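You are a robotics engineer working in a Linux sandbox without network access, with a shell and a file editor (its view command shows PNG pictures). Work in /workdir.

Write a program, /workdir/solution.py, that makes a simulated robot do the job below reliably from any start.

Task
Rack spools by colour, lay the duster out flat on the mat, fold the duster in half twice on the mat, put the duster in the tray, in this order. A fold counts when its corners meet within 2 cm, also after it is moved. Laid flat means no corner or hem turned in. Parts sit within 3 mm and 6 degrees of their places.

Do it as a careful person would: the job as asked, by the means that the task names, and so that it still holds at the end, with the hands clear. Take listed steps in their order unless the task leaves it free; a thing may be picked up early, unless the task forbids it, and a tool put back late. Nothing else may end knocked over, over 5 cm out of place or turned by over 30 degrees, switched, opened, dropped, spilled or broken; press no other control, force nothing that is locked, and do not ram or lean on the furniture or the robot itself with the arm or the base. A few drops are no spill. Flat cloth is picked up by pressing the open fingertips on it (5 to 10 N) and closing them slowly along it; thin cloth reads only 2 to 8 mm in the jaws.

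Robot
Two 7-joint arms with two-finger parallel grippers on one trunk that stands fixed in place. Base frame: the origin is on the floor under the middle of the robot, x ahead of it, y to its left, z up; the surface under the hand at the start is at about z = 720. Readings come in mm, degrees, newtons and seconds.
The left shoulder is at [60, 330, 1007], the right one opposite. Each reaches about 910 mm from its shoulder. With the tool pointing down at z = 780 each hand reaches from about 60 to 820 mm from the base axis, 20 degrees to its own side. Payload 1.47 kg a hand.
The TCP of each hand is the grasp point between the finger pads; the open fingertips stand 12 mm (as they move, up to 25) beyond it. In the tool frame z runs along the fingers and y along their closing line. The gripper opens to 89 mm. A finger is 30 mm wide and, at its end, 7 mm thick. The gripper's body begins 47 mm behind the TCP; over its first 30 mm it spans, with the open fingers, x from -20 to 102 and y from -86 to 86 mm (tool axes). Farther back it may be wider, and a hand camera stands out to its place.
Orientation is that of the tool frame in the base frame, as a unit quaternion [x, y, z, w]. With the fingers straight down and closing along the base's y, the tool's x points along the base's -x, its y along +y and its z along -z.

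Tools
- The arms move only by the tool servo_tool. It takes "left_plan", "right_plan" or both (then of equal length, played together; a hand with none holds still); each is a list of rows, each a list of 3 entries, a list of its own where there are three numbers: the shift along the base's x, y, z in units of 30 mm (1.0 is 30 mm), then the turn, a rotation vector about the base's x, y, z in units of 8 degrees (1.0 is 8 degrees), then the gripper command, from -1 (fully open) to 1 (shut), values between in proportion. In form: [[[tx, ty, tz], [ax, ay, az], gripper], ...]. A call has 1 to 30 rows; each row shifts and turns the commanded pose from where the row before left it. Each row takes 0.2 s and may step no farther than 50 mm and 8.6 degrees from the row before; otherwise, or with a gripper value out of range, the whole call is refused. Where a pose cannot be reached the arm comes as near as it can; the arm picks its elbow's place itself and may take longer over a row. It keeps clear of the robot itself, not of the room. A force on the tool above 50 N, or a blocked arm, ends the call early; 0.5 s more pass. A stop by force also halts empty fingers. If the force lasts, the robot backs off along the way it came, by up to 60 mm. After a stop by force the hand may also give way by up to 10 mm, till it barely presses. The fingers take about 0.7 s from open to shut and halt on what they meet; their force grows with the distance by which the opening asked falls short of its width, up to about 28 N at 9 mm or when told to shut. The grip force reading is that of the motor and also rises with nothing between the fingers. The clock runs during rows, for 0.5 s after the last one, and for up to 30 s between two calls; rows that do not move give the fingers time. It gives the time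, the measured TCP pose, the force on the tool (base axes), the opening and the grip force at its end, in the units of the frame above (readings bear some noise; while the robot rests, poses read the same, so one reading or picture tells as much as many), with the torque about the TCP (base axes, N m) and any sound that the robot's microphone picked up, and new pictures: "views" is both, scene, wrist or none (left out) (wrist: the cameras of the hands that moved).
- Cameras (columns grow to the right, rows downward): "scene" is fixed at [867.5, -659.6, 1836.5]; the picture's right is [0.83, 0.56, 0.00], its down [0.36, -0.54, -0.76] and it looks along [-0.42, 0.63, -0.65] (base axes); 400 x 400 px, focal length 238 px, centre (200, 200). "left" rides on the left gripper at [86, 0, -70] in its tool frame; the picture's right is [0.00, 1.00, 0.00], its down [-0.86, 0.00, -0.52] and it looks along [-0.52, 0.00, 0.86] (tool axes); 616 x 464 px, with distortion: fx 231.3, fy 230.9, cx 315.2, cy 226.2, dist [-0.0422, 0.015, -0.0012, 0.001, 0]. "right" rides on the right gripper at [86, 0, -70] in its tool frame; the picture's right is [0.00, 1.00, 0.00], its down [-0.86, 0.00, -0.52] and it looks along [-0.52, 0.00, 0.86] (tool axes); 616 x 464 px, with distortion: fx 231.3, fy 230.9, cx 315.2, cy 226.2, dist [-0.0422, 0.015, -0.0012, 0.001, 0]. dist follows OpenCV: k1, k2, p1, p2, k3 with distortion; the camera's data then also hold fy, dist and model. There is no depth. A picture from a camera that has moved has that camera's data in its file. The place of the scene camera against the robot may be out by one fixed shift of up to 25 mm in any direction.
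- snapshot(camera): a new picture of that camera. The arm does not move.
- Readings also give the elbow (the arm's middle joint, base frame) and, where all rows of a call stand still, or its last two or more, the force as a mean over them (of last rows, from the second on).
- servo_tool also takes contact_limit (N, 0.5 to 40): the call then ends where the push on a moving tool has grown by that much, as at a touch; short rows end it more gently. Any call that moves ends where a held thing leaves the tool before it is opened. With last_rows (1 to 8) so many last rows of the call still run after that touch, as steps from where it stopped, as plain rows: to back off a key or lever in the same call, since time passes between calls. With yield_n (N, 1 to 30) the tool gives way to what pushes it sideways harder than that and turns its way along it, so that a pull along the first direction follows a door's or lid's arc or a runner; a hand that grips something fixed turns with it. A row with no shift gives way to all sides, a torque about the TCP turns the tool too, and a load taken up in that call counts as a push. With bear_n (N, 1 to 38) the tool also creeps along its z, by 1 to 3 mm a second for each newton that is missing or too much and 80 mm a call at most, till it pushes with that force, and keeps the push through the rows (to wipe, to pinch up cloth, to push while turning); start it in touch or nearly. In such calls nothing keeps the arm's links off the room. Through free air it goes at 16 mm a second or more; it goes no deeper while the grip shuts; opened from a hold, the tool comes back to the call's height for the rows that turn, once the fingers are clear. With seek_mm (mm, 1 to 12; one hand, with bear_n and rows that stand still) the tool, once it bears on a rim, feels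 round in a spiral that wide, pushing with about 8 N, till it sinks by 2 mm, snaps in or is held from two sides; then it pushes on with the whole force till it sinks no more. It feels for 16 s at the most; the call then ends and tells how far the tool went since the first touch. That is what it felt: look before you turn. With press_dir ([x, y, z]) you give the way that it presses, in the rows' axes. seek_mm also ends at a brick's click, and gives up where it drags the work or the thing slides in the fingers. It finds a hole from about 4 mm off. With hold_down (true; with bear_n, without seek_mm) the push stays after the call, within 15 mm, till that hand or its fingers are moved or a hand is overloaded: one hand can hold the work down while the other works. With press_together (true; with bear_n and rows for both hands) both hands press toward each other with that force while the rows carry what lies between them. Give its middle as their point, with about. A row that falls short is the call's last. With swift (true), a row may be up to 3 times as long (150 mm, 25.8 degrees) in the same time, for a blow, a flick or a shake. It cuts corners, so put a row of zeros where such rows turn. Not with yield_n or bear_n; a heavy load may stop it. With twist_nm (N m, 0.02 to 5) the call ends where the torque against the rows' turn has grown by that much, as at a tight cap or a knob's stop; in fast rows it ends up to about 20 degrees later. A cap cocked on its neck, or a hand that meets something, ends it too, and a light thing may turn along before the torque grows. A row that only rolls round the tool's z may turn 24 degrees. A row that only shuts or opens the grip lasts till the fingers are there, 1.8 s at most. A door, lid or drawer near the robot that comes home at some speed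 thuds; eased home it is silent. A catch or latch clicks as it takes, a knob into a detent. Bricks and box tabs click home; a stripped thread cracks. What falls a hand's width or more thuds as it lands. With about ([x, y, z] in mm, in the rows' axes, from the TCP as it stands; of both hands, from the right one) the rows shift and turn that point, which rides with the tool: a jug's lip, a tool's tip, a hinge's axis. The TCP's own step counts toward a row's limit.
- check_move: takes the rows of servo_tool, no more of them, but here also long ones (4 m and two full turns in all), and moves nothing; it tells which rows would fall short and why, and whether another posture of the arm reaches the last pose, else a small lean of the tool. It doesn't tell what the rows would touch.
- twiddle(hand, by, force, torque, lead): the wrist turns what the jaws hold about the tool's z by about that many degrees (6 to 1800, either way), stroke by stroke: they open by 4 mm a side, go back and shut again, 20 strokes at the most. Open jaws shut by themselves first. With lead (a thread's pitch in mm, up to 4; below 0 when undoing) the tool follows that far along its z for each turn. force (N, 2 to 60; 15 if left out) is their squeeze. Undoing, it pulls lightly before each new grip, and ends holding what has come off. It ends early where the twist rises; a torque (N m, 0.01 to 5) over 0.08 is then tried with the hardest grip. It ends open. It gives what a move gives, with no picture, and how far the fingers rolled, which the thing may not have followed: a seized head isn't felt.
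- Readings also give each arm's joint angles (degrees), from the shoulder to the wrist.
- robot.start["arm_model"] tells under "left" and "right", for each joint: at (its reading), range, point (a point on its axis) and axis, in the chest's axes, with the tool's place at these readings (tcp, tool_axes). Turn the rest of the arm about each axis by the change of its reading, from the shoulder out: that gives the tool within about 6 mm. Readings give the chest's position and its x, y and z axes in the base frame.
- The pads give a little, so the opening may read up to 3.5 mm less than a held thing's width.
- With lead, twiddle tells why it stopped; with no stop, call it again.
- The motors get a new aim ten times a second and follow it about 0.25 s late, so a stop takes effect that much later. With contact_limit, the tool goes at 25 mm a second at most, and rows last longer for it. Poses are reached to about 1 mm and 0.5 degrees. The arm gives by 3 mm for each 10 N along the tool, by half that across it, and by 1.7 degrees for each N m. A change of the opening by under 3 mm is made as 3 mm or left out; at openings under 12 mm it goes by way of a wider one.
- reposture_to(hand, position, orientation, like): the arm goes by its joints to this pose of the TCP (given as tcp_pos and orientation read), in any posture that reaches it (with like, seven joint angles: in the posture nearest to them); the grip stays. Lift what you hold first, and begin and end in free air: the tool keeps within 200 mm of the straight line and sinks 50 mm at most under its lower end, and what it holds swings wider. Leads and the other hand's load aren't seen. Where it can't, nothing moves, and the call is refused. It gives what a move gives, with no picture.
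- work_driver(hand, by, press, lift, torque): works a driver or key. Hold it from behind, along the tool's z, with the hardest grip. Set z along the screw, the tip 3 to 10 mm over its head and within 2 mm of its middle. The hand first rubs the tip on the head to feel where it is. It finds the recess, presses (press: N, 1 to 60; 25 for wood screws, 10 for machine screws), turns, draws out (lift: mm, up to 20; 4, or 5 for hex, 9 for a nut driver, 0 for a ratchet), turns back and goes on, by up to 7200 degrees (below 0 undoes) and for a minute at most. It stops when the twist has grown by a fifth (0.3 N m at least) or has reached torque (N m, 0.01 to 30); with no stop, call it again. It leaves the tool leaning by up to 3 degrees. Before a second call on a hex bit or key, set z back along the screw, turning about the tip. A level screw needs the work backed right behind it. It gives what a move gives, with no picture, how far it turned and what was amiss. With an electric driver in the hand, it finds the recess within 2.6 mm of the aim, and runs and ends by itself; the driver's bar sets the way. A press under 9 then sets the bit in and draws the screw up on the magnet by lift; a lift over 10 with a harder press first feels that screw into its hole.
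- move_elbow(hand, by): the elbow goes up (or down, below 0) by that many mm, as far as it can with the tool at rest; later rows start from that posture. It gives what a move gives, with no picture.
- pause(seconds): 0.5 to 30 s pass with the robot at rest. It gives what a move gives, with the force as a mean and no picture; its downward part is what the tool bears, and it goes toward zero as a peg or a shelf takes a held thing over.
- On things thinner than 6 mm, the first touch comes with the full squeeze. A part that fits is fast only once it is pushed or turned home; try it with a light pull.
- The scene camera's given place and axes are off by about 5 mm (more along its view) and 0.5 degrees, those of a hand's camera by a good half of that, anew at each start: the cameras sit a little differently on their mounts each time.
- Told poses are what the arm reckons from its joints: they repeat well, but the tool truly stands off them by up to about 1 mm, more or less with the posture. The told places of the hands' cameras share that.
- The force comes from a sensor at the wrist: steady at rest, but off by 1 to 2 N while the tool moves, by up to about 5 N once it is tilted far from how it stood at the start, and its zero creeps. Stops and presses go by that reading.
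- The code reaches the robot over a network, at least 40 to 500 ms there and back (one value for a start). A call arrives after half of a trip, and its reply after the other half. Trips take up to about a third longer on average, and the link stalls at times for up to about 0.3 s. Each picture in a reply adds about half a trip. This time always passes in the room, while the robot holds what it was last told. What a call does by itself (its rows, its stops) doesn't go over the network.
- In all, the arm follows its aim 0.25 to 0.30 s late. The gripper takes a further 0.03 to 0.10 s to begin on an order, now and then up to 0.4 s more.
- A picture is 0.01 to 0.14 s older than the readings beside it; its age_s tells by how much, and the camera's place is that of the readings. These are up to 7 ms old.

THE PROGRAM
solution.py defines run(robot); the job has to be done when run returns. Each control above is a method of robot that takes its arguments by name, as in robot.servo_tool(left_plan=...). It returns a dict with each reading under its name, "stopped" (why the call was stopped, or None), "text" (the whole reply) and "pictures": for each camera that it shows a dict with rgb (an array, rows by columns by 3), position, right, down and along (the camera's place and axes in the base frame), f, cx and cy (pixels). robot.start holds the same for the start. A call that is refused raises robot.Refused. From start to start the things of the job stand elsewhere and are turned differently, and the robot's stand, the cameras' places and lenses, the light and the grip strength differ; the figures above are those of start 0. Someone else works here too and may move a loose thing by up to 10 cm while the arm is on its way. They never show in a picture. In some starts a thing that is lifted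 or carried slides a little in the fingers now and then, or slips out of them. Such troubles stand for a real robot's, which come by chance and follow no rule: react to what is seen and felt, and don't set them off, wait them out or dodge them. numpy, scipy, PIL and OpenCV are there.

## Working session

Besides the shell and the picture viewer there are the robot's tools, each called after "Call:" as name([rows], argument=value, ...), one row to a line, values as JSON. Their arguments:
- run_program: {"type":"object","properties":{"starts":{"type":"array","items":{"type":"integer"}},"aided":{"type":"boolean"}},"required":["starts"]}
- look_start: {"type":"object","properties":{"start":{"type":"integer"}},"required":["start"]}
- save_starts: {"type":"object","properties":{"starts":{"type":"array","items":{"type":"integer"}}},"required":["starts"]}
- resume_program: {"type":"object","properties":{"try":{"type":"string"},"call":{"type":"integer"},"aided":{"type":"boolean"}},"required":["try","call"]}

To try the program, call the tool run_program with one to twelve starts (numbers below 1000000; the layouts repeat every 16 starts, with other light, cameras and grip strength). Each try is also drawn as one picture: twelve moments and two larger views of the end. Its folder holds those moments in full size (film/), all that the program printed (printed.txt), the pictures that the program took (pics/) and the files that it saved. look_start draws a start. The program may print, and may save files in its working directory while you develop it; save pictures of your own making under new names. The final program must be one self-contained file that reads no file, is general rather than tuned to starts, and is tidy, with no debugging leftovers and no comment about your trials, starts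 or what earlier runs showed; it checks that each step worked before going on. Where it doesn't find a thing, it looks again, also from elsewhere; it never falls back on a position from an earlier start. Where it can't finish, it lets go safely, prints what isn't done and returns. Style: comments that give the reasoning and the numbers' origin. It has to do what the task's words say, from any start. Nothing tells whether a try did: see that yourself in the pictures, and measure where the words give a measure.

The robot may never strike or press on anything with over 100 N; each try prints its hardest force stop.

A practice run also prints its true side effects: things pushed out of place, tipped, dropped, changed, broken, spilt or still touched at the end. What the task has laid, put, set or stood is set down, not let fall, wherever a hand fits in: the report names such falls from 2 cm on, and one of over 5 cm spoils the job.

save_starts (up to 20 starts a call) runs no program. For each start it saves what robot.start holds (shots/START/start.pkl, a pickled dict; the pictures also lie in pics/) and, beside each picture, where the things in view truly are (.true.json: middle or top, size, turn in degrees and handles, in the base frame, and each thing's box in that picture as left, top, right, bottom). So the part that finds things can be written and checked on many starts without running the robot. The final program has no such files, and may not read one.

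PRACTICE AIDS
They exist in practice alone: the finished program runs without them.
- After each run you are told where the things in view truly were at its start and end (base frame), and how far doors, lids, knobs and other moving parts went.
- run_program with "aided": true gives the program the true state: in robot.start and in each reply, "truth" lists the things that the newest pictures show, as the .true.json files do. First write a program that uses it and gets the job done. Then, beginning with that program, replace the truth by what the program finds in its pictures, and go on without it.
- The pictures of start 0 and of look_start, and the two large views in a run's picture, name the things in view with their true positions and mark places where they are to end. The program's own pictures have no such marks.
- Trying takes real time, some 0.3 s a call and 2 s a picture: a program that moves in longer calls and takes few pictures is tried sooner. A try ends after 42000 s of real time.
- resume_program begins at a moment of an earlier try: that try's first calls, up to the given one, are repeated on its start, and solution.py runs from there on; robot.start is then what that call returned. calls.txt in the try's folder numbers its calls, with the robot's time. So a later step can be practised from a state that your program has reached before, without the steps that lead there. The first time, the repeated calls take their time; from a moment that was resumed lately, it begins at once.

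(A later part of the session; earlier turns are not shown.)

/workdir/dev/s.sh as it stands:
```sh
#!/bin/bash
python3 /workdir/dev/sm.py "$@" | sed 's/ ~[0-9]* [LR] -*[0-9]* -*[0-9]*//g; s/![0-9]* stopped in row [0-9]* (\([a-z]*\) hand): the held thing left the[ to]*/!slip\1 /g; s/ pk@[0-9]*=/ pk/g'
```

Call:
run_program(starts=[104,105,106,107,108,109,110,111,112,113,114,118], aided=true)

```text
start 104: the program ran to its end; ended at 309 s after 118 calls; force stops 0; side effects: none; picture: runs/127_start104/film.png
truly, at the start (base frame, mm): spool middle [644.0, -417.0, 746.0], turned -157.0 degrees; spool middle [454.0, -283.0, 746.0], turned 86.0 degrees; spool middle [756.0, -411.0, 746.0], turned -52.0 degrees; spool middle [586.0, -322.0, 746.0], turned -12.0 degrees; spool middle [454.0, -362.0, 746.0], turned -89.0 degrees; spool middle [745.0, -305.0, 746.0], turned 12.0 degrees; duster middle [458.0, 367.0, 737.0], its own corners [[512.0, 455.0, 721.0], [474.0, 385.0, 721.0], [469.0, 346.0, 742.0], [512.0, 395.0, 721.0]], 29% lying open; mat top [600.0, 25.0, 723.0], turned -90.0 degrees; duster tray top [730.0, 350.0, 724.0], turned -90.0 degrees; spool rack middle [605.0, -205.0, 749.0], turned -90.0 degrees; tray middle [730.0, 350.0, 731.0], turned -90.0 degrees
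truly, at the end (base frame, mm): spool middle [644.0, -417.0, 746.0], turned -157.0 degrees; spool middle [454.0, -283.0, 746.0], turned 86.0 degrees; spool middle [756.0, -411.0, 746.0], turned -52.0 degrees; spool middle [586.0, -322.0, 746.0], turned -12.0 degrees; spool middle [454.0, -362.0, 746.0], turned -89.0 degrees; spool middle [745.0, -305.0, 746.0], turned 12.0 degrees; duster middle [743.0, 344.0, 726.0], its own corners [[693.0, 269.0, 733.0], [696.0, 264.0, 732.0], [685.0, 264.0, 727.0], [683.0, 265.0, 725.0]], 27% lying open; mat top [600.0, 25.0, 723.0], turned -90.0 degrees; duster tray top [727.0, 353.0, 724.0], turned -89.0 degrees; tray middle [727.0, 353.0, 731.0], turned -89.0 degrees; spool rack middle [605.0, -205.0, 749.0], turned -90.0 degrees; magnifying glass middle [785.0, 672.0, 729.0], turned -70.0 degrees; mug middle [915.0, 642.0, 767.0], turned -50.0 degrees

start 105: the program ran to its end; ended at 703 s after 280 calls; force stops 0; side effects: none; picture: runs/127_start105/film.png
truly, at the start (base frame, mm): spool middle [570.0, -417.0, 746.0], turned -19.0 degrees; spool middle [474.0, -346.0, 746.0], turned -55.0 degrees; spool middle [717.0, -467.0, 746.0], turned -45.0 degrees; spool middle [600.0, -326.0, 746.0], turned -2.0 degrees; spool middle [454.0, -445.0, 746.0], turned 10.0 degrees; spool middle [667.0, -346.0, 746.0], turned 19.0 degrees; duster middle [468.0, 258.0, 735.0], its own corners [[476.0, 380.0, 721.0], [443.0, 270.0, 721.0], [436.0, 210.0, 731.0], [517.0, 299.0, 721.0]], 33% lying open; mat top [600.0, -25.0, 723.0], turned -90.0 degrees; duster tray top [730.0, 300.0, 724.0], turned -90.0 degrees; spool rack middle [605.0, -255.0, 749.0], turned -90.0 degrees
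truly, at the end (base frame, mm): spool middle [570.0, -417.0, 746.0], turned -19.0 degrees; spool middle [474.0, -346.0, 746.0], turned -55.0 degrees; spool middle [717.0, -467.0, 746.0], turned -45.0 degrees; spool middle [600.0, -326.0, 746.0], turned -2.0 degrees; spool middle [454.0, -445.0, 746.0], turned 10.0 degrees; spool middle [667.0, -346.0, 746.0], turned 19.0 degrees; duster middle [718.0, 328.0, 731.0], its own corners [[652.0, 261.0, 725.0], [651.0, 269.0, 725.0], [633.0, 270.0, 728.0], [651.0, 292.0, 730.0]], 26% lying open; mat top [600.0, -25.0, 723.0], turned -90.0 degrees; duster tray top [722.0, 309.0, 724.0], turned -86.0 degrees; tray middle [722.0, 309.0, 731.0], turned -86.0 degrees; magnifying glass middle [785.0, 622.0, 729.0], turned -70.0 degrees; spool rack middle [605.0, -255.0, 749.0], turned -90.0 degrees; mug middle [915.0, 592.0, 767.0], turned -50.0 degrees

start 106: the program ran to its end; ended at 629 s after 260 calls; force stops 0; side effects: none; picture: runs/127_start106/film.png
truly, at the start (base frame, mm): spool middle [609.0, -655.0, 746.0], turned 136.0 degrees; spool middle [555.0, -522.0, 746.0], turned 24.0 degrees; spool middle [749.0, -522.0, 746.0], turned -54.0 degrees; spool middle [621.0, -441.0, 746.0], turned -47.0 degrees; spool middle [431.0, -492.0, 746.0], turned 68.0 degrees; spool middle [746.0, -436.0, 746.0], turned -6.0 degrees; duster middle [477.0, 170.0, 737.0], its own corners [[490.0, 282.0, 721.0], [451.0, 180.0, 721.0], [462.0, 145.0, 766.0], [538.0, 214.0, 721.0]], 27% lying open; mat top [600.0, -125.0, 723.0], turned -90.0 degrees; duster tray top [730.0, 200.0, 724.0], turned -90.0 degrees; spool rack middle [605.0, -355.0, 749.0], turned -90.0 degrees; tray middle [730.0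, 200.0, 731.0], turned -90.0 degrees
truly, at the end (base frame, mm): spool middle [609.0, -655.0, 746.0], turned 136.0 degrees; spool middle [555.0, -522.0, 746.0], turned 24.0 degrees; spool middle [749.0, -522.0, 746.0], turned -54.0 degrees; spool middle [621.0, -441.0, 746.0], turned -47.0 degrees; spool middle [431.0, -492.0, 746.0], turned 68.0 degrees; spool middle [746.0, -436.0, 746.0], turned -6.0 degrees; duster middle [736.0, 203.0, 727.0], its own corners [[669.0, 154.0, 745.0], [667.0, 148.0, 737.0], [670.0, 132.0, 731.0], [669.0, 133.0, 731.0]], 25% lying open; mat top [600.0, -125.0, 723.0], turned -90.0 degrees; duster tray top [729.0, 201.0, 724.0], turned -90.0 degrees; tray middle [729.0, 201.0, 731.0], turned -90.0 degrees; magnifying glass middle [785.0, 522.0, 729.0], turned -70.0 degrees; spool rack middle [605.0, -355.0, 749.0], turned -90.0 degrees; mug middle [915.0, 492.0, 767.0], turned -50.0 degrees

start 107: the program ran to its end; ended at 322 s after 117 calls; force stops 0; side effects: none; picture: runs/127_start107/film.png
truly, at the start (base frame, mm): spool middle [610.0, -389.0, 746.0], turned -89.0 degrees; spool middle [414.0, -291.0, 746.0], turned -18.0 degrees; spool middle [787.0, -328.0, 746.0], turned 146.0 degrees; spool middle [569.0, -296.0, 746.0], turned -144.0 degrees; spool middle [489.0, -465.0, 746.0], turned -87.0 degrees; spool middle [681.0, -312.0, 746.0], turned 56.0 degrees; duster middle [410.0, 350.0, 736.0], its own corners [[454.0, 450.0, 721.0], [416.0, 365.0, 721.0], [423.0, 323.0, 723.0], [474.0, 393.0, 722.0]], 30% lying open; mat top [550.0, 25.0, 723.0], turned -90.0 degrees; duster tray top [680.0, 350.0, 724.0], turned -90.0 degrees; tray middle [680.0, 350.0, 731.0], turned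 -90.0 degrees; blue shorts middle [554.0, -748.0, 740.0], its own corners (two of the hem, then the upper outer ends) [[616.0, -824.0, 751.0], [516.0, -755.0, 721.0], [619.0, -736.0, 722.0], [592.0, -843.0, 730.0]], the middle of its top edge [664.0, -804.0, 723.0], 25% lying open; spool rack middle [555.0, -205.0, 749.0], turned -90.0 degrees
truly, at the end (base frame, mm): spool middle [610.0, -389.0, 746.0], turned -89.0 degrees; spool middle [414.0, -291.0, 746.0], turned -18.0 degrees; spool middle [787.0, -328.0, 746.0], turned 146.0 degrees; spool middle [569.0, -296.0, 746.0], turned -144.0 degrees; spool middle [489.0, -465.0, 746.0], turned -87.0 degrees; spool middle [681.0, -312.0, 746.0], turned 56.0 degrees; duster middle [674.0, 349.0, 727.0], its own corners [[609.0, 285.0, 738.0], [610.0, 282.0, 734.0], [608.0, 285.0, 728.0], [602.0, 286.0, 725.0]], 26% lying open; mat top [550.0, 25.0, 723.0], turned -90.0 degrees; duster tray top [680.0, 350.0, 724.0], turned -90.0 degrees; tray middle [680.0, 350.0, 731.0], turned -90.0 degrees; spool rack middle [555.0, -205.0, 749.0], turned -90.0 degrees; mug middle [865.0, 642.0, 767.0], turned -50.0 degrees

start 108: the program ran to its end; ended at 435 s after 162 calls; force stops 0; side effects: none; picture: runs/127_start108/film.png
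truly, at the start (base frame, mm): spool middle [524.0, -502.0, 746.0], turned 170.0 degrees; spool middle [422.0, -362.0, 746.0], turned 12.0 degrees; spool middle [653.0, -490.0, 746.0], turned 109.0 degrees; spool middle [504.0, -366.0, 746.0], turned -61.0 degrees; spool middle [428.0, -486.0, 746.0], turned 125.0 degrees; spool middle [584.0, -378.0, 746.0], turned 11.0 degrees; duster middle [454.0, 280.0, 735.0], its own corners [[513.0, 380.0, 721.0], [459.0, 303.0, 721.0], [409.0, 265.0, 746.0], [532.0, 311.0, 721.0]], 30% lying open; mat top [600.0, -25.0, 723.0], turned -90.0 degrees; duster tray top [730.0, 300.0, 724.0], turned -90.0 degrees; spool rack middle [605.0, -255.0, 749.0], turned -90.0 degrees; tray middle [730.0, 300.0, 731.0], turned -90.0 degrees
truly, at the end (base frame, mm): spool middle [524.0, -502.0, 746.0], turned 170.0 degrees; spool middle [422.0, -362.0, 746.0], turned 12.0 degrees; spool middle [653.0, -490.0, 746.0], turned 109.0 degrees; spool middle [504.0, -366.0, 746.0], turned -61.0 degrees; spool middle [428.0, -486.0, 746.0], turned 125.0 degrees; spool middle [584.0, -378.0, 746.0], turned 11.0 degrees; duster middle [732.0, 295.0, 727.0], its own corners [[679.0, 226.0, 737.0], [677.0, 217.0, 729.0], [674.0, 219.0, 725.0], [672.0, 220.0, 725.0]], 26% lying open; mat top [600.0, -25.0, 723.0], turned -90.0 degrees; duster tray top [730.0, 300.0, 724.0], turned -90.0 degrees; tray middle [730.0, 300.0, 731.0], turned -90.0 degrees; spool rack middle [605.0, -255.0, 749.0], turned -90.0 degrees; magnifying glass middle [785.0, 622.0, 729.0], turned -70.0 degrees; mug middle [915.0, 592.0, 767.0], turned -50.0 degrees

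start 109: the program ran to its end; ended at 339 s after 130 calls; force stops 0; side effects: none; picture: runs/127_start109/film.png
truly, at the start (base frame, mm): spool middle [540.0, -363.0, 746.0], turned 7.0 degrees; spool middle [358.0, -316.0, 746.0], turned 118.0 degrees; spool middle [572.0, -438.0, 746.0], turned -66.0 degrees; spool middle [498.0, -274.0, 746.0], turned -142.0 degrees; spool middle [447.0, -437.0, 746.0], turned -47.0 degrees; spool middle [586.0, -250.0, 746.0], turned 7.0 degrees; duster middle [414.0, 389.0, 736.0], its own corners [[478.0, 479.0, 721.0], [427.0, 399.0, 721.0], [417.0, 363.0, 734.0], [473.0, 433.0, 721.0]], 29% lying open; mat top [550.0, 75.0, 723.0], turned -90.0 degrees; duster tray top [680.0, 400.0, 724.0], turned -90.0 degrees; spool rack middle [555.0, -155.0, 749.0], turned -90.0 degrees; tray middle [680.0, 400.0, 731.0], turned -90.0 degrees
truly, at the end (base frame, mm): spool middle [540.0, -363.0, 746.0], turned 7.0 degrees; spool middle [358.0, -316.0, 746.0], turned 118.0 degrees; spool middle [572.0, -438.0, 746.0], turned -66.0 degrees; spool middle [498.0, -274.0, 746.0], turned -142.0 degrees; spool middle [447.0, -437.0, 746.0], turned -47.0 degrees; spool middle [586.0, -250.0, 746.0], turned 7.0 degrees; duster middle [681.0, 398.0, 727.0], its own corners [[622.0, 328.0, 731.0], [621.0, 327.0, 730.0], [624.0, 322.0, 730.0], [623.0, 320.0, 725.0]], 26% lying open; mat top [550.0, 75.0, 723.0], turned -90.0 degrees; duster tray top [680.0, 400.0, 724.0], turned -90.0 degrees; tray middle [680.0, 400.0, 731.0], turned -90.0 degrees; spool rack middle [555.0, -155.0, 749.0], turned -90.0 degrees; magnifying glass middle [735.0, 722.0, 729.0], turned -70.0 degrees; mug middle [865.0, 692.0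, 767.0], turned -50.0 degrees

start 110: the program ran to its end; ended at 751 s after 272 calls; force stops 0; side effects: none; picture: runs/127_start110/film.png
truly, at the start (base frame, mm): spool middle [627.0, -548.0, 746.0], turned 79.0 degrees; spool middle [446.0, -415.0, 746.0], turned 162.0 degrees; spool middle [702.0, -487.0, 746.0], turned 165.0 degrees; spool middle [541.0, -431.0, 746.0], turned -19.0 degrees; spool middle [522.0, -529.0, 746.0], turned -68.0 degrees; spool middle [669.0, -396.0, 746.0], turned 56.0 degrees; duster middle [467.0, 296.0, 738.0], its own corners [[511.0, 394.0, 721.0], [449.0, 295.0, 721.0], [495.0, 272.0, 721.0], [494.0, 350.0, 722.0]], 27% lying open; mat top [600.0, -75.0, 723.0], turned -90.0 degrees; duster tray top [730.0, 250.0, 724.0], turned -90.0 degrees; spool rack middle [605.0, -305.0, 749.0], turned -90.0 degrees
truly, at the end (base frame, mm): spool middle [627.0, -548.0, 746.0], turned 79.0 degrees; spool middle [446.0, -415.0, 746.0], turned 162.0 degrees; spool middle [702.0, -487.0, 746.0], turned 165.0 degrees; spool middle [541.0, -431.0, 746.0], turned -19.0 degrees; spool middle [522.0, -529.0, 746.0], turned -68.0 degrees; spool middle [669.0, -396.0, 746.0], turned 56.0 degrees; duster middle [733.0, 248.0, 728.0], its own corners [[678.0, 183.0, 758.0], [678.0, 206.0, 727.0], [679.0, 165.0, 728.0], [679.0, 168.0, 727.0]], 26% lying open; mat top [600.0, -75.0, 723.0], turned -90.0 degrees; duster tray top [730.0, 250.0, 724.0], turned -90.0 degrees; tray middle [730.0, 250.0, 731.0], turned -90.0 degrees; spool rack middle [605.0, -305.0, 749.0], turned -90.0 degrees; magnifying glass middle [785.0, 572.0, 729.0], turned -70.0 degrees; mug middle [915.0, 542.0, 767.0], turned -50.0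 degrees

start 111: the program ran to its end; ended at 812 s after 307 calls; force stops 0; side effects: none; picture: runs/127_start111/film.png
truly, at the start (base frame, mm): spool middle [458.0, -488.0, 746.0], turned 79.0 degrees; spool middle [419.0, -404.0, 746.0], turned 165.0 degrees; spool middle [568.0, -450.0, 746.0], turned -171.0 degrees; spool middle [492.0, -329.0, 746.0], turned 93.0 degrees; spool middle [341.0, -398.0, 746.0], turned 22.0 degrees; spool middle [645.0, -333.0, 746.0], turned 13.0 degrees; duster middle [389.0, 299.0, 732.0], its own corners [[390.0, 417.0, 721.0], [367.0, 319.0, 721.0], [354.0, 245.0, 726.0], [460.0, 329.0, 721.0]], 36% lying open; mat top [500.0, -25.0, 723.0], turned -90.0 degrees; duster tray top [630.0, 300.0, 724.0], turned -90.0 degrees; tray middle [630.0, 300.0, 731.0], turned -90.0 degrees; blue shorts middle [504.0, -798.0, 740.0], its own corners (two of the hem, then the upper outer ends) [[566.0, -874.0, 751.0], [466.0, -805.0, 721.0], [569.0, -786.0, 722.0], [542.0, -893.0, 730.0]], the middle of its top edge [614.0, -854.0, 723.0], 25% lying open
truly, at the end (base frame, mm): spool middle [458.0, -488.0, 746.0], turned 79.0 degrees; spool middle [419.0, -404.0, 746.0], turned 165.0 degrees; spool middle [568.0, -450.0, 746.0], turned -171.0 degrees; spool middle [492.0, -329.0, 746.0], turned 93.0 degrees; spool middle [341.0, -398.0, 746.0], turned 22.0 degrees; spool middle [645.0, -333.0, 746.0], turned 13.0 degrees; duster middle [485.0, 24.0, 725.0], its own corners [[629.0, 159.0, 725.0], [333.0, 153.0, 734.0], [343.0, -121.0, 724.0], [629.0, -94.0, 724.0]], 96% lying open; mat top [500.0, -25.0, 723.0], turned -90.0 degrees; duster tray top [630.0, 300.0, 724.0], turned -90.0 degrees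; spool rack middle [505.0, -255.0, 749.0], turned -90.0 degrees; tray middle [630.0, 300.0, 731.0], turned -90.0 degrees

start 112: the program ran to its end; ended at 494 s after 187 calls; force stops 0; side effects: none; picture: runs/127_start112/film.png
truly, at the start (base frame, mm): spool middle [555.0, -374.0, 746.0], turned -101.0 degrees; spool middle [434.0, -334.0, 746.0], turned -98.0 degrees; spool middle [573.0, -455.0, 746.0], turned 7.0 degrees; spool middle [548.0, -297.0, 746.0], turned 128.0 degrees; spool middle [487.0, -427.0, 746.0], turned 179.0 degrees; spool middle [679.0, -333.0, 746.0], turned 95.0 degrees; duster middle [516.0, 349.0, 737.0], its own corners [[547.0, 467.0, 721.0], [516.0, 372.0, 720.0], [438.0, 277.0, 721.0], [550.0, 338.0, 721.0]], 26% lying open; mat top [600.0, 25.0, 723.0], turned -90.0 degrees; duster tray top [730.0, 350.0, 724.0], turned -90.0 degrees; tray middle [730.0, 350.0, 731.0], turned -90.0 degrees; spool rack middle [605.0, -205.0, 749.0], turned -90.0 degrees
truly, at the end (base frame, mm): spool middle [555.0, -374.0, 746.0], turned -101.0 degrees; spool middle [434.0, -334.0, 746.0], turned -98.0 degrees; spool middle [573.0, -455.0, 746.0], turned 7.0 degrees; spool middle [548.0, -297.0, 746.0], turned 128.0 degrees; spool middle [487.0, -427.0, 746.0], turned 179.0 degrees; spool middle [679.0, -333.0, 746.0], turned 95.0 degrees; duster middle [734.0, 342.0, 727.0], its own corners [[677.0, 267.0, 725.0], [674.0, 268.0, 725.0], [674.0, 268.0, 728.0], [675.0, 269.0, 725.0]], 26% lying open; mat top [600.0, 25.0, 723.0], turned -90.0 degrees; duster tray top [730.0, 350.0, 724.0], turned -90.0 degrees; tray middle [730.0, 350.0, 731.0], turned -90.0 degrees; spool rack middle [605.0, -205.0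, 749.0], turned -90.0 degrees; magnifying glass middle [785.0, 672.0, 729.0], turned -70.0 degrees; mug middle [915.0, 642.0, 767.0], turned -50.0 degrees

start 113: the program ran to its end; ended at 314 s after 123 calls; force stops 0; side effects: none; picture: runs/127_start113/film.png
truly, at the start (base frame, mm): spool middle [497.0, -447.0, 746.0], turned 165.0 degrees; spool middle [385.0, -355.0, 746.0], turned -16.0 degrees; spool middle [783.0, -370.0, 746.0], turned -13.0 degrees; spool middle [495.0, -372.0, 746.0], turned -16.0 degrees; spool middle [385.0, -494.0, 746.0], turned 31.0 degrees; spool middle [656.0, -367.0, 746.0], turned 25.0 degrees; duster middle [410.0, 348.0, 737.0], its own corners [[468.0, 441.0, 721.0], [402.0, 365.0, 721.0], [420.0, 306.0, 767.0], [471.0, 401.0, 721.0]], 31% lying open; mat top [550.0, -25.0, 723.0], turned -90.0 degrees; duster tray top [680.0, 300.0, 724.0], turned -90.0 degrees; tray middle [680.0, 300.0, 731.0], turned -90.0 degrees; blue shorts middle [554.0, -798.0, 740.0], its own corners (two of the hem, then the upper outer ends) [[616.0, -874.0, 751.0], [516.0, -805.0, 721.0], [619.0, -786.0, 722.0], [592.0, -893.0, 730.0]], the middle of its top edge [664.0, -854.0, 723.0], 25% lying open
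truly, at the end (base frame, mm): spool middle [497.0, -447.0, 746.0], turned 165.0 degrees; spool middle [385.0, -355.0, 746.0], turned -16.0 degrees; spool middle [783.0, -370.0, 746.0], turned -13.0 degrees; spool middle [495.0, -372.0, 746.0], turned -16.0 degrees; spool middle [385.0, -494.0, 746.0], turned 31.0 degrees; spool middle [656.0, -367.0, 746.0], turned 25.0 degrees; duster middle [672.0, 303.0, 727.0], its own corners [[610.0, 239.0, 738.0], [606.0, 234.0, 729.0], [603.0, 238.0, 725.0], [602.0, 240.0, 725.0]], 26% lying open; mat top [550.0, -25.0, 723.0], turned -90.0 degrees; duster tray top [680.0, 300.0, 724.0], turned -90.0 degrees; tray middle [680.0, 300.0, 731.0], turned -90.0 degrees; magnifying glass middle [735.0, 622.0, 729.0], turned -70.0 degrees; spool rack middle [555.0, -255.0, 749.0], turned -90.0 degrees; mug middle [865.0, 592.0, 767.0], turned -50.0 degrees

start 114: the program ran to its end; ended at 317 s after 123 calls; force stops 0; side effects: none; picture: runs/127_start114/film.png
truly, at the start (base frame, mm): spool middle [562.0, -565.0, 746.0], turned 124.0 degrees; spool middle [540.0, -404.0, 746.0], turned 77.0 degrees; spool middle [751.0, -514.0, 746.0], turned 25.0 degrees; spool middle [634.0, -402.0, 746.0], turned 117.0 degrees; spool middle [551.0, -484.0, 746.0], turned 31.0 degrees; spool middle [758.0, -404.0, 746.0], turned -158.0 degrees; duster middle [507.0, 302.0, 739.0], its own corners [[547.0, 394.0, 721.0], [494.0, 308.0, 721.0], [549.0, 285.0, 727.0], [549.0, 359.0, 721.0]], 28% lying open; mat top [650.0, -75.0, 723.0], turned -90.0 degrees; duster tray top [780.0, 250.0, 724.0], turned -90.0 degrees
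truly, at the end (base frame, mm): spool middle [562.0, -565.0, 746.0], turned 124.0 degrees; spool middle [540.0, -404.0, 746.0], turned 77.0 degrees; spool middle [751.0, -514.0, 746.0], turned 25.0 degrees; spool middle [634.0, -402.0, 746.0], turned 117.0 degrees; spool middle [551.0, -484.0, 746.0], turned 31.0 degrees; spool middle [758.0, -404.0, 746.0], turned -158.0 degrees; duster middle [775.0, 256.0, 727.0], its own corners [[707.0, 190.0, 732.0], [709.0, 187.0, 727.0], [709.0, 186.0, 725.0], [710.0, 188.0, 725.0]], 25% lying open; mat top [650.0, -75.0, 723.0], turned -90.0 degrees; duster tray top [779.0, 252.0, 724.0], turned -89.0 degrees; tray middle [779.0, 252.0, 731.0], turned -89.0 degrees; magnifying glass middle [835.0, 572.0, 729.0], turned -70.0 degrees; spool rack middle [655.0, -305.0, 749.0], turned -90.0 degrees; mug middle [965.0, 542.0, 767.0], turned -50.0 degrees

start 118: the program ran to its end; ended at 405 s after 160 calls; force stops 0; side effects: none; picture: runs/127_start118/film.png
truly, at the start (base frame, mm): spool middle [538.0, -297.0, 746.0], turned 76.0 degrees; spool middle [386.0, -131.0, 746.0], turned 117.0 degrees; spool middle [701.0, -138.0, 746.0], turned -4.0 degrees; spool middle [538.0, -93.0, 746.0], turned -4.0 degrees; spool middle [434.0, -238.0, 746.0], turned 172.0 degrees; spool middle [615.0, -104.0, 746.0], turned -5.0 degrees; duster middle [411.0, 517.0, 736.0], its own corners [[448.0, 635.0, 721.0], [405.0, 545.0, 721.0], [372.0, 500.0, 722.0], [468.0, 520.0, 721.0]], 27% lying open; mat top [550.0, 225.0, 723.0], turned -90.0 degrees; duster tray top [680.0, 550.0, 724.0], turned -90.0 degrees; tray middle [680.0, 550.0, 731.0], turned -90.0 degrees; spool rack middle [555.0, -5.0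, 749.0], turned -90.0 degrees
truly, at the end (base frame, mm): spool middle [538.0, -297.0, 746.0], turned 76.0 degrees; spool middle [386.0, -131.0, 746.0], turned 117.0 degrees; spool middle [701.0, -138.0, 746.0], turned -4.0 degrees; spool middle [538.0, -93.0, 746.0], turned -4.0 degrees; spool middle [434.0, -238.0, 746.0], turned 172.0 degrees; spool middle [615.0, -104.0, 746.0], turned -5.0 degrees; duster middle [670.0, 552.0, 727.0], its own corners [[606.0, 488.0, 738.0], [604.0, 484.0, 732.0], [602.0, 484.0, 725.0], [600.0, 488.0, 725.0]], 27% lying open; mat top [550.0, 225.0, 723.0], turned -90.0 degrees; duster tray top [680.0, 550.0, 724.0], turned -90.0 degrees; tray middle [680.0, 550.0, 731.0], turned -90.0 degrees; mug middle [865.0, 842.0, 767.0], turned -50.0 degrees; spool rack middle [555.0, -5.0, 749.0], turned -90.0 degrees; blue shorts middle [554.0, -548.0, 740.0], its own corners (two of the hem, then the upper outer ends) [[616.0, -624.0, 751.0], [516.0, -555.0, 721.0], [619.0, -536.0, 722.0], [592.0, -643.0, 730.0]], the middle of its top edge [664.0, -604.0, 723.0], 25% lying open
```

```bash
cd /workdir; dev/s.sh 127; python3 dev/tk.py 127
```

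```text
== 104:
  @11 .29 g2.3 len376 g2.3 span391 tri@43 adv50 g2.3 @71=.91/f12 p1un3 @79=1.0/f5 FLAT g2.3/2.3 F1@88(273x151) * u 0.5 pk7 [0 0][-0.5 1.4] high 7 g2.3 pk17 pk14 pk14 pk15 [6 13][1.6 7.3] high 2 DUSTER True
== 105:
  @9 .33 g2.0 len376 g1.5 g2.0 span389 tri@46 adv54 g2.0 @74=.94/f11 p1un3 @82=1.0/f3 FLAT g2.4/2.4 F1@91(283x142) * u -1.5 pk33 [0 2][6.7 11.6] high 2 X(corners do not meet)
  @107 .28 g2.4 len324 g2.4 len367 g2.9 span392 tri@148 adv57 g2.4 @176=.81/f38 p1un3 @184=.88/f39 psweep1 @192=.93/f40 p1un3 @200=.86/f42 proll1 @208=.76/f44 p1un3 @217=.9/f15 p03 @225=.97/f10 pbend1 @233=.98/f10 p02 @241=.98/f7 FLAT g2.4/2.4 F1@250(263x151) * u -1.0 pk37 [0 0][7.5 -0.5] high -1 g3.3 pk33 pk32 pk32 pk31 [2 0][5.1 -0.6] high 2 DUSTER True
== 106:
  @9 .27 g1.7 g2.3 len339 g2.7 span371 span388 tri@50 adv31 g2.3 @77=.75/f34 p1un3 @85=.87/f21 p02 @93=.9/f21 p1un3 @101=.94/f18 proll1 @109=.91/f37 p1un3 @117=.94/f14 p02 @126=.95/f11 p1un3 @134=.96/f13 pbend0 @140=.96/f12 p02 @148=.96/f10 p1un3 @156=.96/f12 pbend0 @162=.96/f12 p02 @170=.96/f10 X(duster does not come flat)
  @177 .96 * relay g6.1 g2.3 @202=.87/f32 p1un3 @210=.97/f8 pbend2 @218=.95/f5 FLAT g2.3/2.1 F1@228(265x149) * u -3.0 pk19 [4 0][-0.4 0.5] high 11 g6.7 pk18 pk22 pk25 pk26 [19 0][1.7 1.5] high 6 X(corners do not meet) DUSTER False
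== 107:
  @9 .3 g2.1 len348 g3.1 span382 tri@42 adv33 g2.1 @70=.91/f24 p1un3 @78=1.0/f5 FLAT g2.8/2.4 F1@87(273x148) * u 0.5 pk15 [0 0][2.6 1.5] high 14 g2.1 pk13 pk13 pk14 pk15 [2 2][4.9 1.6] high 12 DUSTER True
== 108:
  @10 .3 g2.6 len372 g1.6 g1.9 span386 tri@47 adv53 g2.6 @75=.89/f19 p1un3 @83=.99/f6 pbend2 @91=.96/f11 pbend2 @99=.95/f8 p1un3 @107=1.0/f3 p03 @115=1.0/f2 p1un2 @123=.99/f5 FLAT g2.6/2.6 F1@132(273x150) * u -1.0 pk12 [0 0][2.9 0.5] high 8 g4.5 pk6 pk9 pk12 pk15 [0 5][2.9 2 ] high 5 DUSTER True
== 109:
  @11 .29 g2.0 len327 g2.4 span376 span396 tri@47 adv41 g2.8 @74=.93/f24 p1un3 @82=.93/f25 p1un3 @90=1.0/f3 FLAT g2.4/2.0 F1@99(267x151) * u 0.5 pk13 [2 0][-0.5 2.6] high 5 g2.4 pk8 pk9 pk9 pk10 [10 0][0.5 2.4] high 5 DUSTER True
== 110:
  @10 .27 g1.3 g2.9 len344 g2.4 span372 span385 tri@51 adv29 adv53 g2.4 @86=.79/f48 p1un3 @94=.9/f31 p02 @102=.89/f32 p1un3 @110=.86/f34 p02 @118=.87/f36 p1un3 @126=.92/f32 p02 @134=.89/f32 p1un3 @142=.93/f27 proll1 @150=.89/f51 p1un3 @158=.93/f28 X(duster does not come flat)
  @166 .93 * relay g2.4 g1.9 @191=.89/f20 p1un3 @199=.99/f9 pbend2 @208=.98/f10 pbend2 @217=.95/f6 p03 @225=.98/f5 p1un2 @233=1.0/f2 FLAT g2.4/2.4 F1@242(275x150) * u -2.5 pk41 [7 0][-0.5 3.6] high 27 g2.4 pk41 pk40 pk40 pk41 [17 0][0.5 3.9] high 25 DUSTER True
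== 111:
  @10 .36 g2.0 len356 g2.4 span395 tri@42 adv48 g2.4 @70=.85/f31 p1un3 @78=.92/f28 p1un3 @86=.92/f26 p02 @94=.93/f23 p1un3 @102=.92/f23 p02 @110=.93/f21 p1un3 @118=.92/f23 p02 @126=.94/f21 p1un3 @134=.92/f22 p02 @143=.93/f21 X(duster does not come flat)
  @151 .93 * relay g1.5 g2.4 g2.4 @181=.92/f29 p1un3 @189=.98/f24 proll1 @198=.9/f31 p1un3 @206=.93/f32 proll1 @214=.84/f59 p1un3 @222=.84/f56 p1un3 @230=.96/f20 proll1 @239=.9/f32 p1un3 @247=.9/f32 p1un3 @255=.98/f9 pbend3 @263=.99/f9 p02 @271=.99/f9 p1un3 @279=.99/f8 p02 @287=.97/f8 p1un3 @295=.97/f10 p02 @303=.96/f10 X(duster does not come flat) DUSTER False
== 112:
  @10 .26 g2.0 len330 !slipright g2.0 span359 span372 len315 g2.0 span359 span372 tri@69 adv37 g2.0 @97=.81/f30 p1un3 @105=.89/f25 p02 @113=.92/f19 p1un3 @121=.95/f12 pbend2 @127=.96/f10 p02 @135=.98/f4 p03 @143=1.0/f4 FLAT g2.3/2.3 F1@152(293x141) * u 0.5 pk7 [0 0][6.5 0.5] high 5 g1.7 g2.0 pk5 pk4 pk5 pk4 [0 0][5.2 1.9] high 2 DUSTER True
== 113:
  @10 .31 g2.5 len357 g2.9 span391 tri@42 adv56 g2.9 @70=.94/f13 p1un3 @78=1.0/f6 pbend2 @84=1.0/f3 FLAT g2.5/2.5 F1@93(269x150) * u 0.5 pk12 [0 0][2.4 2.4] high 10 g2.5 pk9 pk11 pk12 pk15 [0 4][3.7 4.5] high 7 DUSTER True
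== 114:
  @9 .28 g2.0 len331 g2.4 span398 tri@41 adv50 g2.0 @68=.96/f13 p1un3 @76=.99/f5 p02 @84=1.0/f2 FLAT g2.4/2.4 F1@93(274x151) * u -3.5 pk10 [0 0][-1.4 2.5] high 5 g2.4 pk8 pk6 pk7 pk8 [2 0][0.3 1.3] high 4 DUSTER True
== 118:
  @9 .27 g2.0 len371 !slipright g2.8 span388 tri@43 adv28 adv42 g2.4 @77=.9/f32 p1un3 @85=.9/f34 p1un3 @93=.99/f6 pbend2 @99=.99/f6 pbend2 @105=.99/f6 pbend1 @113=.98/f8 p02 @121=1.0/f2 FLAT g2.4/2.0 F1@130(274x148) * u 0.5 pk12 [0 0][2.9 3.5] high 11 g2.0 pk11 pk11 pk13 pk14 [0 0][3.4 3.4] high 10 DUSTER True
127s104 z[6,1,1,3] lf[4,0,0,2] gp[2,0,1,1] an[93,101,109,109] | F1 2,4 | 7 [[0,0,7],[2,5,4],[1,0,1]]
127s105 z[1,5,1,1] lf[-1,3,0,-1] gp[4,5,2,3] an[121,116,111,104] | F1 13,12 | 33 [[15,-24,1],[3,5,1],[20,-23,0]]
127s105 z[2,1,1,8] lf[0,-1,0,4] gp[2,1,2,6] an[102,104,103,111] | F1 28,12 | 37 [[2,-25,0],[7,11,4],[8,-17,0]]
127s106 z[15,1,1,1] lf[12,-1,-1,0] gp[1,1,4,4] an[134,117,111,121] | F1 2,4 | 19 [[-3,4,9],[-1,15,3],[2,-4,0]]
127s107 z[10,1,9,1] lf[7,-1,7,-1] gp[0,4,4,1] an[104,116,128,103] | F1 1,10 | 15 [[2,-6,14],[5,-4,8],[6,0,3]]
127s108 z[9,1,1,2] lf[7,-1,0,0] gp[7,3,1,2] an[129,115,105,103] | F1 10,3 | 12 [[3,2,11],[1,-1,4],[2,0,0]]
127s109 z[1,1,7,3] lf[0,-1,5,1] gp[1,1,4,2] an[109,117,127,113] | F1 2,10 | 13 [[-2,3,7],[-2,12,5],[2,2,7]]
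127s110 z[12,8,1,1] lf[9,5,-1,0] gp[1,2,0,4] an[117,113,109,121] | F1 10,3 | 41 [[-5,8,26],[7,36,2],[0,-4,1]]
127s112 z[1,1,1,5] lf[0,-1,-1,3] gp[3,2,1,1] an[112,112,100,113] | F1 1,2 | 7 [[-1,-6,4],[-2,0,2],[0,-3,0]]
127s113 z[11,1,1,2] lf[8,-1,-3,-1] gp[5,1,4,2] an[121,113,127,109] | F1 4,1 | 12 [[3,-1,12],[1,-1,3],[0,1,1]]
127s114 z[4,3,2,2] lf[3,-1,-1,0] gp[0,0,0,2] an[109,108,102,122] | F1 5,7 | 10 [[-7,0,7],[-3,1,1],[-3,-2,0]]
127s118 z[10,1,1,9] lf[7,-2,0,7] gp[1,1,1,1] an[122,115,104,116] | F1 4,4 | 12 [[2,-3,11],[2,1,6],[2,-4,0]]
```

```bash
cd /workdir; python3 dev/fo.py 127 105 106 110; cat dev/top.py | head -30; grep -n "sides" runs/127_start111/log.txt | cut -c1-200 | head -8
```

```text
s105 @82 FLAT [0, 1, 2, 3] sides [296. 268. 296. 274.] diag [402. 401.] z [1 5 1 1] top 10 turn -0.8
       [87 t=217] pinch w56 | l [598, 134, 749] y89 l0,-0  g2.4 | r [594, -110, 749] y-91 l0,0  g2.4
    @91 fold 1 FL-NL [-1 11 -6] FR-NR [ 6 10  0] NL [501 133 732] NR [ 525 -140  724]
       [91 t=232] width 283 depth 142 right 133
    @98 packet 1.11 33 [[15,-24,1],[3,5,1],[20,-23,0]] top 24 at [ 531 -131  724]
       [99 t=258] layers [0. 2.] over [ 6.7 11.6] high 2
      X  the corners do not meet 
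s105 @241 FLAT [2, 3, 0, 1] sides [293. 274. 294. 272.] diag [399. 404.] z [2 1 1 8] top 8 turn -3.1
       [246 t=618] pinch w56 | l [614, 101, 749] y86 l1,-0  g2.4 | r [608, -138, 749] y-94 l0,0  g2.4
    @250 fold 1 FL-NL [20 20  0] FR-NR [-1 12 -3] NL [498 140 724] NR [ 502 -130  727]
       [250 t=633] width 263 depth 151 right 148
    @257 packet 1.05 37 [[2,-25,0],[7,11,4],[8,-17,0]] top 21 at [ 501 -118  724]
       [258 t=659] layers [0. 0.] over [ 7.5 -0.5] high -1
       [263 t=668] pinch w60 | l [641, -15, 748] y225 l0,-0  g3.3
       [264 t=668] packet pinched open 0.23 top 760 [[513,-132,724],[506,-116,724],[507,-135,724],[514,-103,727]]
    @264 packet pinched 33 [[1,-19,0],[8,13,3],[7,-16,0]] top 37 at [ 506 -116  724]
    @267 packet carried 32 [[-16,1,1],[2,22,4],[1,-10,1]] top 36 at [654 264 725]
    @270 packet released 32 [[-18,1,2],[0,23,4],[1,-9,1]] top 32 at [649 268 725]
    @277 packet 1.04 31 [[-18,1,3],[0,23,5],[1,-8,0]] top 27 at [651 269 725]
       [278 t=700] layers [2. 0.] over [ 5.1 -0.6] high 2
s106 @218 FLAT [0, 1, 2, 3] sides [288. 271. 288. 265.] diag [393. 394.] z [15  1  1  1] top 15 turn 0.4
       [223 t=535] pinch w56 | l [613, 36, 749] y90 l0,-0  g2.3 | r [611, -202, 749] y-90 l0,-0  g2.1
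    @228 fold 1 FL-NL [ 0 -2  0] FR-NR [-1  4  0] NL [461  44 724] NR [ 463 -230  728]
       [228 t=552] width 265 depth 149 right 142
    @235 packet 1.00 19 [[-3,4,9],[-1,15,3],[2,-4,0]] top 21 at [ 462 -228  728]
       [236 t=578] layers [4. 0.] over [-0.4  0.5] high 11
       [241 t=591] pinch w60 | l [593, -104, 748] y225 l0,-0  g6.7
       [242 t=591] packet pinched open 0.24 top 754 [[461,-217,734],[462,-212,730],[464,-230,729],[462,-227,728]]
    @242 packet pinched 18 [[-1,10,6],[0,15,2],[2,-3,1]] top 31 at [ 462 -227  728]
    @245 packet carried 22 [[-3,19,8],[-2,16,6],[2,-1,0]] top 32 at [670 130 731]
    @248 packet released 25 [[-1,21,12],[-2,16,6],[2,-1,0]] top 20 at [668 130 731]
    @255 packet 1.02 26 [[0,21,14],[-2,15,6],[1,-1,0]] top 22 at [669 133 731]
       [256 t=624] layers [19.  0.] over [1.7 1.5] high 6
      X  the corners do not meet 
s110 @233 FLAT [0, 1, 2, 3] sides [292. 274. 296. 275.] diag [402. 403.] z [12  8  1  1] top 12 turn 0.5
       [238 t=653] pinch w56 | l [606, 74, 749] y90 l0,0  g2.4 | r [610, -167, 749] y-90 l0,0  g2.4
    @242 fold 1 FL-NL [ -1   3 -10] FR-NR [ 1  3 -1] NL [501  97 734] NR [ 497 -180  725]
       [242 t=670] width 275 depth 150 right 148
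    @249 packet 1.02 41 [[-5,8,26],[7,36,2],[0,-4,1]] top 27 at [ 498 -177  724]
       [250 t=698] layers [7. 0.] over [-0.5  3.6] high 27
       [255 t=712] pinch w60 | l [634, -49, 748] y224 l-0,0  g2.4
       [256 t=712] packet pinched open 0.24 top 753 [[496,-174,743],[506,-141,726],[501,-182,725],[501,-178,724]]
    @256 packet pinched 41 [[-5,4,19],[5,37,2],[0,-4,1]] top 30 at [ 501 -178  724]
    @259 packet carried 40 [[-3,12,28],[-2,38,0],[0,-2,1]] top 32 at [679 166 727]
    @262 packet released 40 [[-2,14,30],[-2,38,0],[0,-2,1]] top 34 at [679 166 727]
    @269 packet 1.02 41 [[-1,15,31],[-1,38,0],[0,-3,1]] top 35 at [679 168 727]
       [270 t=748] layers [17.  0.] over [0.5 3.9] high 25
exec(open('/workdir/dev/off.py').read())
# top.py cols scale files : top views around the mat
cols,sc=int(sys.argv[1]),float(sys.argv[2])
T=[]
for f in files(sys.argv[3:]):
    v=load(f); d=tr(v,'duster'); m=mat_of(os.path.dirname(f))
    pl=Plan(m+V(0,25),(230,245),724,sc); im=pl.draw(v)[0]
    s=os.path.dirname(f).split('start')[-1]+' '+os.path.basename(f)[1:4]
    if d:
        d=d[0]
        for i,c in enumerate(d['own_corners']): mark(im,pl,v.on_plane(v.pixels(c),724)[0],txt=f'{i}')
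        s+=f" {d['lies_open']} t{d['top_z']-723:.0f}"
    cv2.putText(im,s,(3,im.shape[0]-6),0,.45,(255,255,255),1)
    T.append(im)
show(T,cols)
27:[70 t=210] sides [288. 268. 295. 210.] dent 23 gaps [ 5. 17.  9. 19.] lifts [-1. -0. -1.  0.] angles [110. 109. 111. 123.] skew 64 off [-2. -0.] fault 31.4
31:[78 t=230] sides [299. 278. 297. 216.] dent 9 gaps [4. 3. 5. 4.] lifts [-0.  1. -0.  4.] angles [112. 115. 103. 122.] skew 42 off [-18.  10.] fault 28.5
35:[86 t=250] sides [297. 277. 296. 221.] dent 10 gaps [1. 2. 4. 1.] lifts [-0.  1. -1.  6.] angles [111. 111. 110. 136.] skew 28 off [-19.   9.] fault 26.2
39:[94 t=270] sides [294. 274. 298. 228.] dent 7 gaps [1. 0. 4. 2.] lifts [-1.  1. -1.  2.] angles [114. 106. 108. 128.] skew 39 off [-18.  13.] fault 22.6
43:[102 t=292] sides [295. 276. 296. 227.] dent 8 gaps [0. 2. 3. 3.] lifts [-1.  1. -2.  4.] angles [104. 109. 114. 144.] skew 21 off [-19.  11.] fault 22.9
47:[110 t=311] sides [292. 275. 298. 230.] dent 7 gaps [1. 0. 4. 3.] lifts [-1.  1. -1.  8.] angles [103. 102. 109. 124.] skew 33 off [-19.  14.] fault 21.4
51:[118 t=330] sides [293. 275. 295. 228.] dent 8 gaps [1. 1. 2. 1.] lifts [-0.  1. -2.  2.] angles [103. 105. 114. 129.] skew 17 off [-20.  12.] fault 22.6
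55:[126 t=349] sides [292. 275. 298. 232.] dent 7 gaps [1. 0. 5. 2.] lifts [-0.  1. -2. 14.] angles [106. 103. 115. 125.] skew 35 off [-19.  16.] fault 20.7
```

```bash
cd /workdir; ls runs/127_start111/ | grep png | tr '\n' ' ' | cut -c1-900; python3 dev/top.py 4 1.25 127s111:69r,77r,93r,142r 127s110:85r,101r,141r,157r 127s106:76r,100r,125r,169r
```

```text
film.png p002_left.png p002_right.png p004_left.png p004_right.png p005_left.png p005_right.png p007_left.png p008_left.png p009_left.png p010_left.png p017_left.png p028_right.png p042_right.png p049_right.png p060_scene.png p064_scene.png p068_left.png p068_right.png p070_left.png p070_right.png p077_left.png p077_right.png p078_left.png p078_right.png p085_left.png p085_right.png p086_left.png p086_right.png p093_left.png p093_right.png p094_left.png p094_right.png p101_left.png p101_right.png p102_left.png p102_right.png p109_left.png p109_right.png p110_left.png p110_right.png p117_left.png p117_right.png p118_left.png p118_right.png p125_left.png p125_right.png p126_left.png p126_right.png p133_left.png p133_right.png p134_left.png p134_right.png p141_left.png p141_right.png p143_left.png p143_right.png p147_left.png p148_left.png p149_left.png p150_left.png p151_left.png p172_scen
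```

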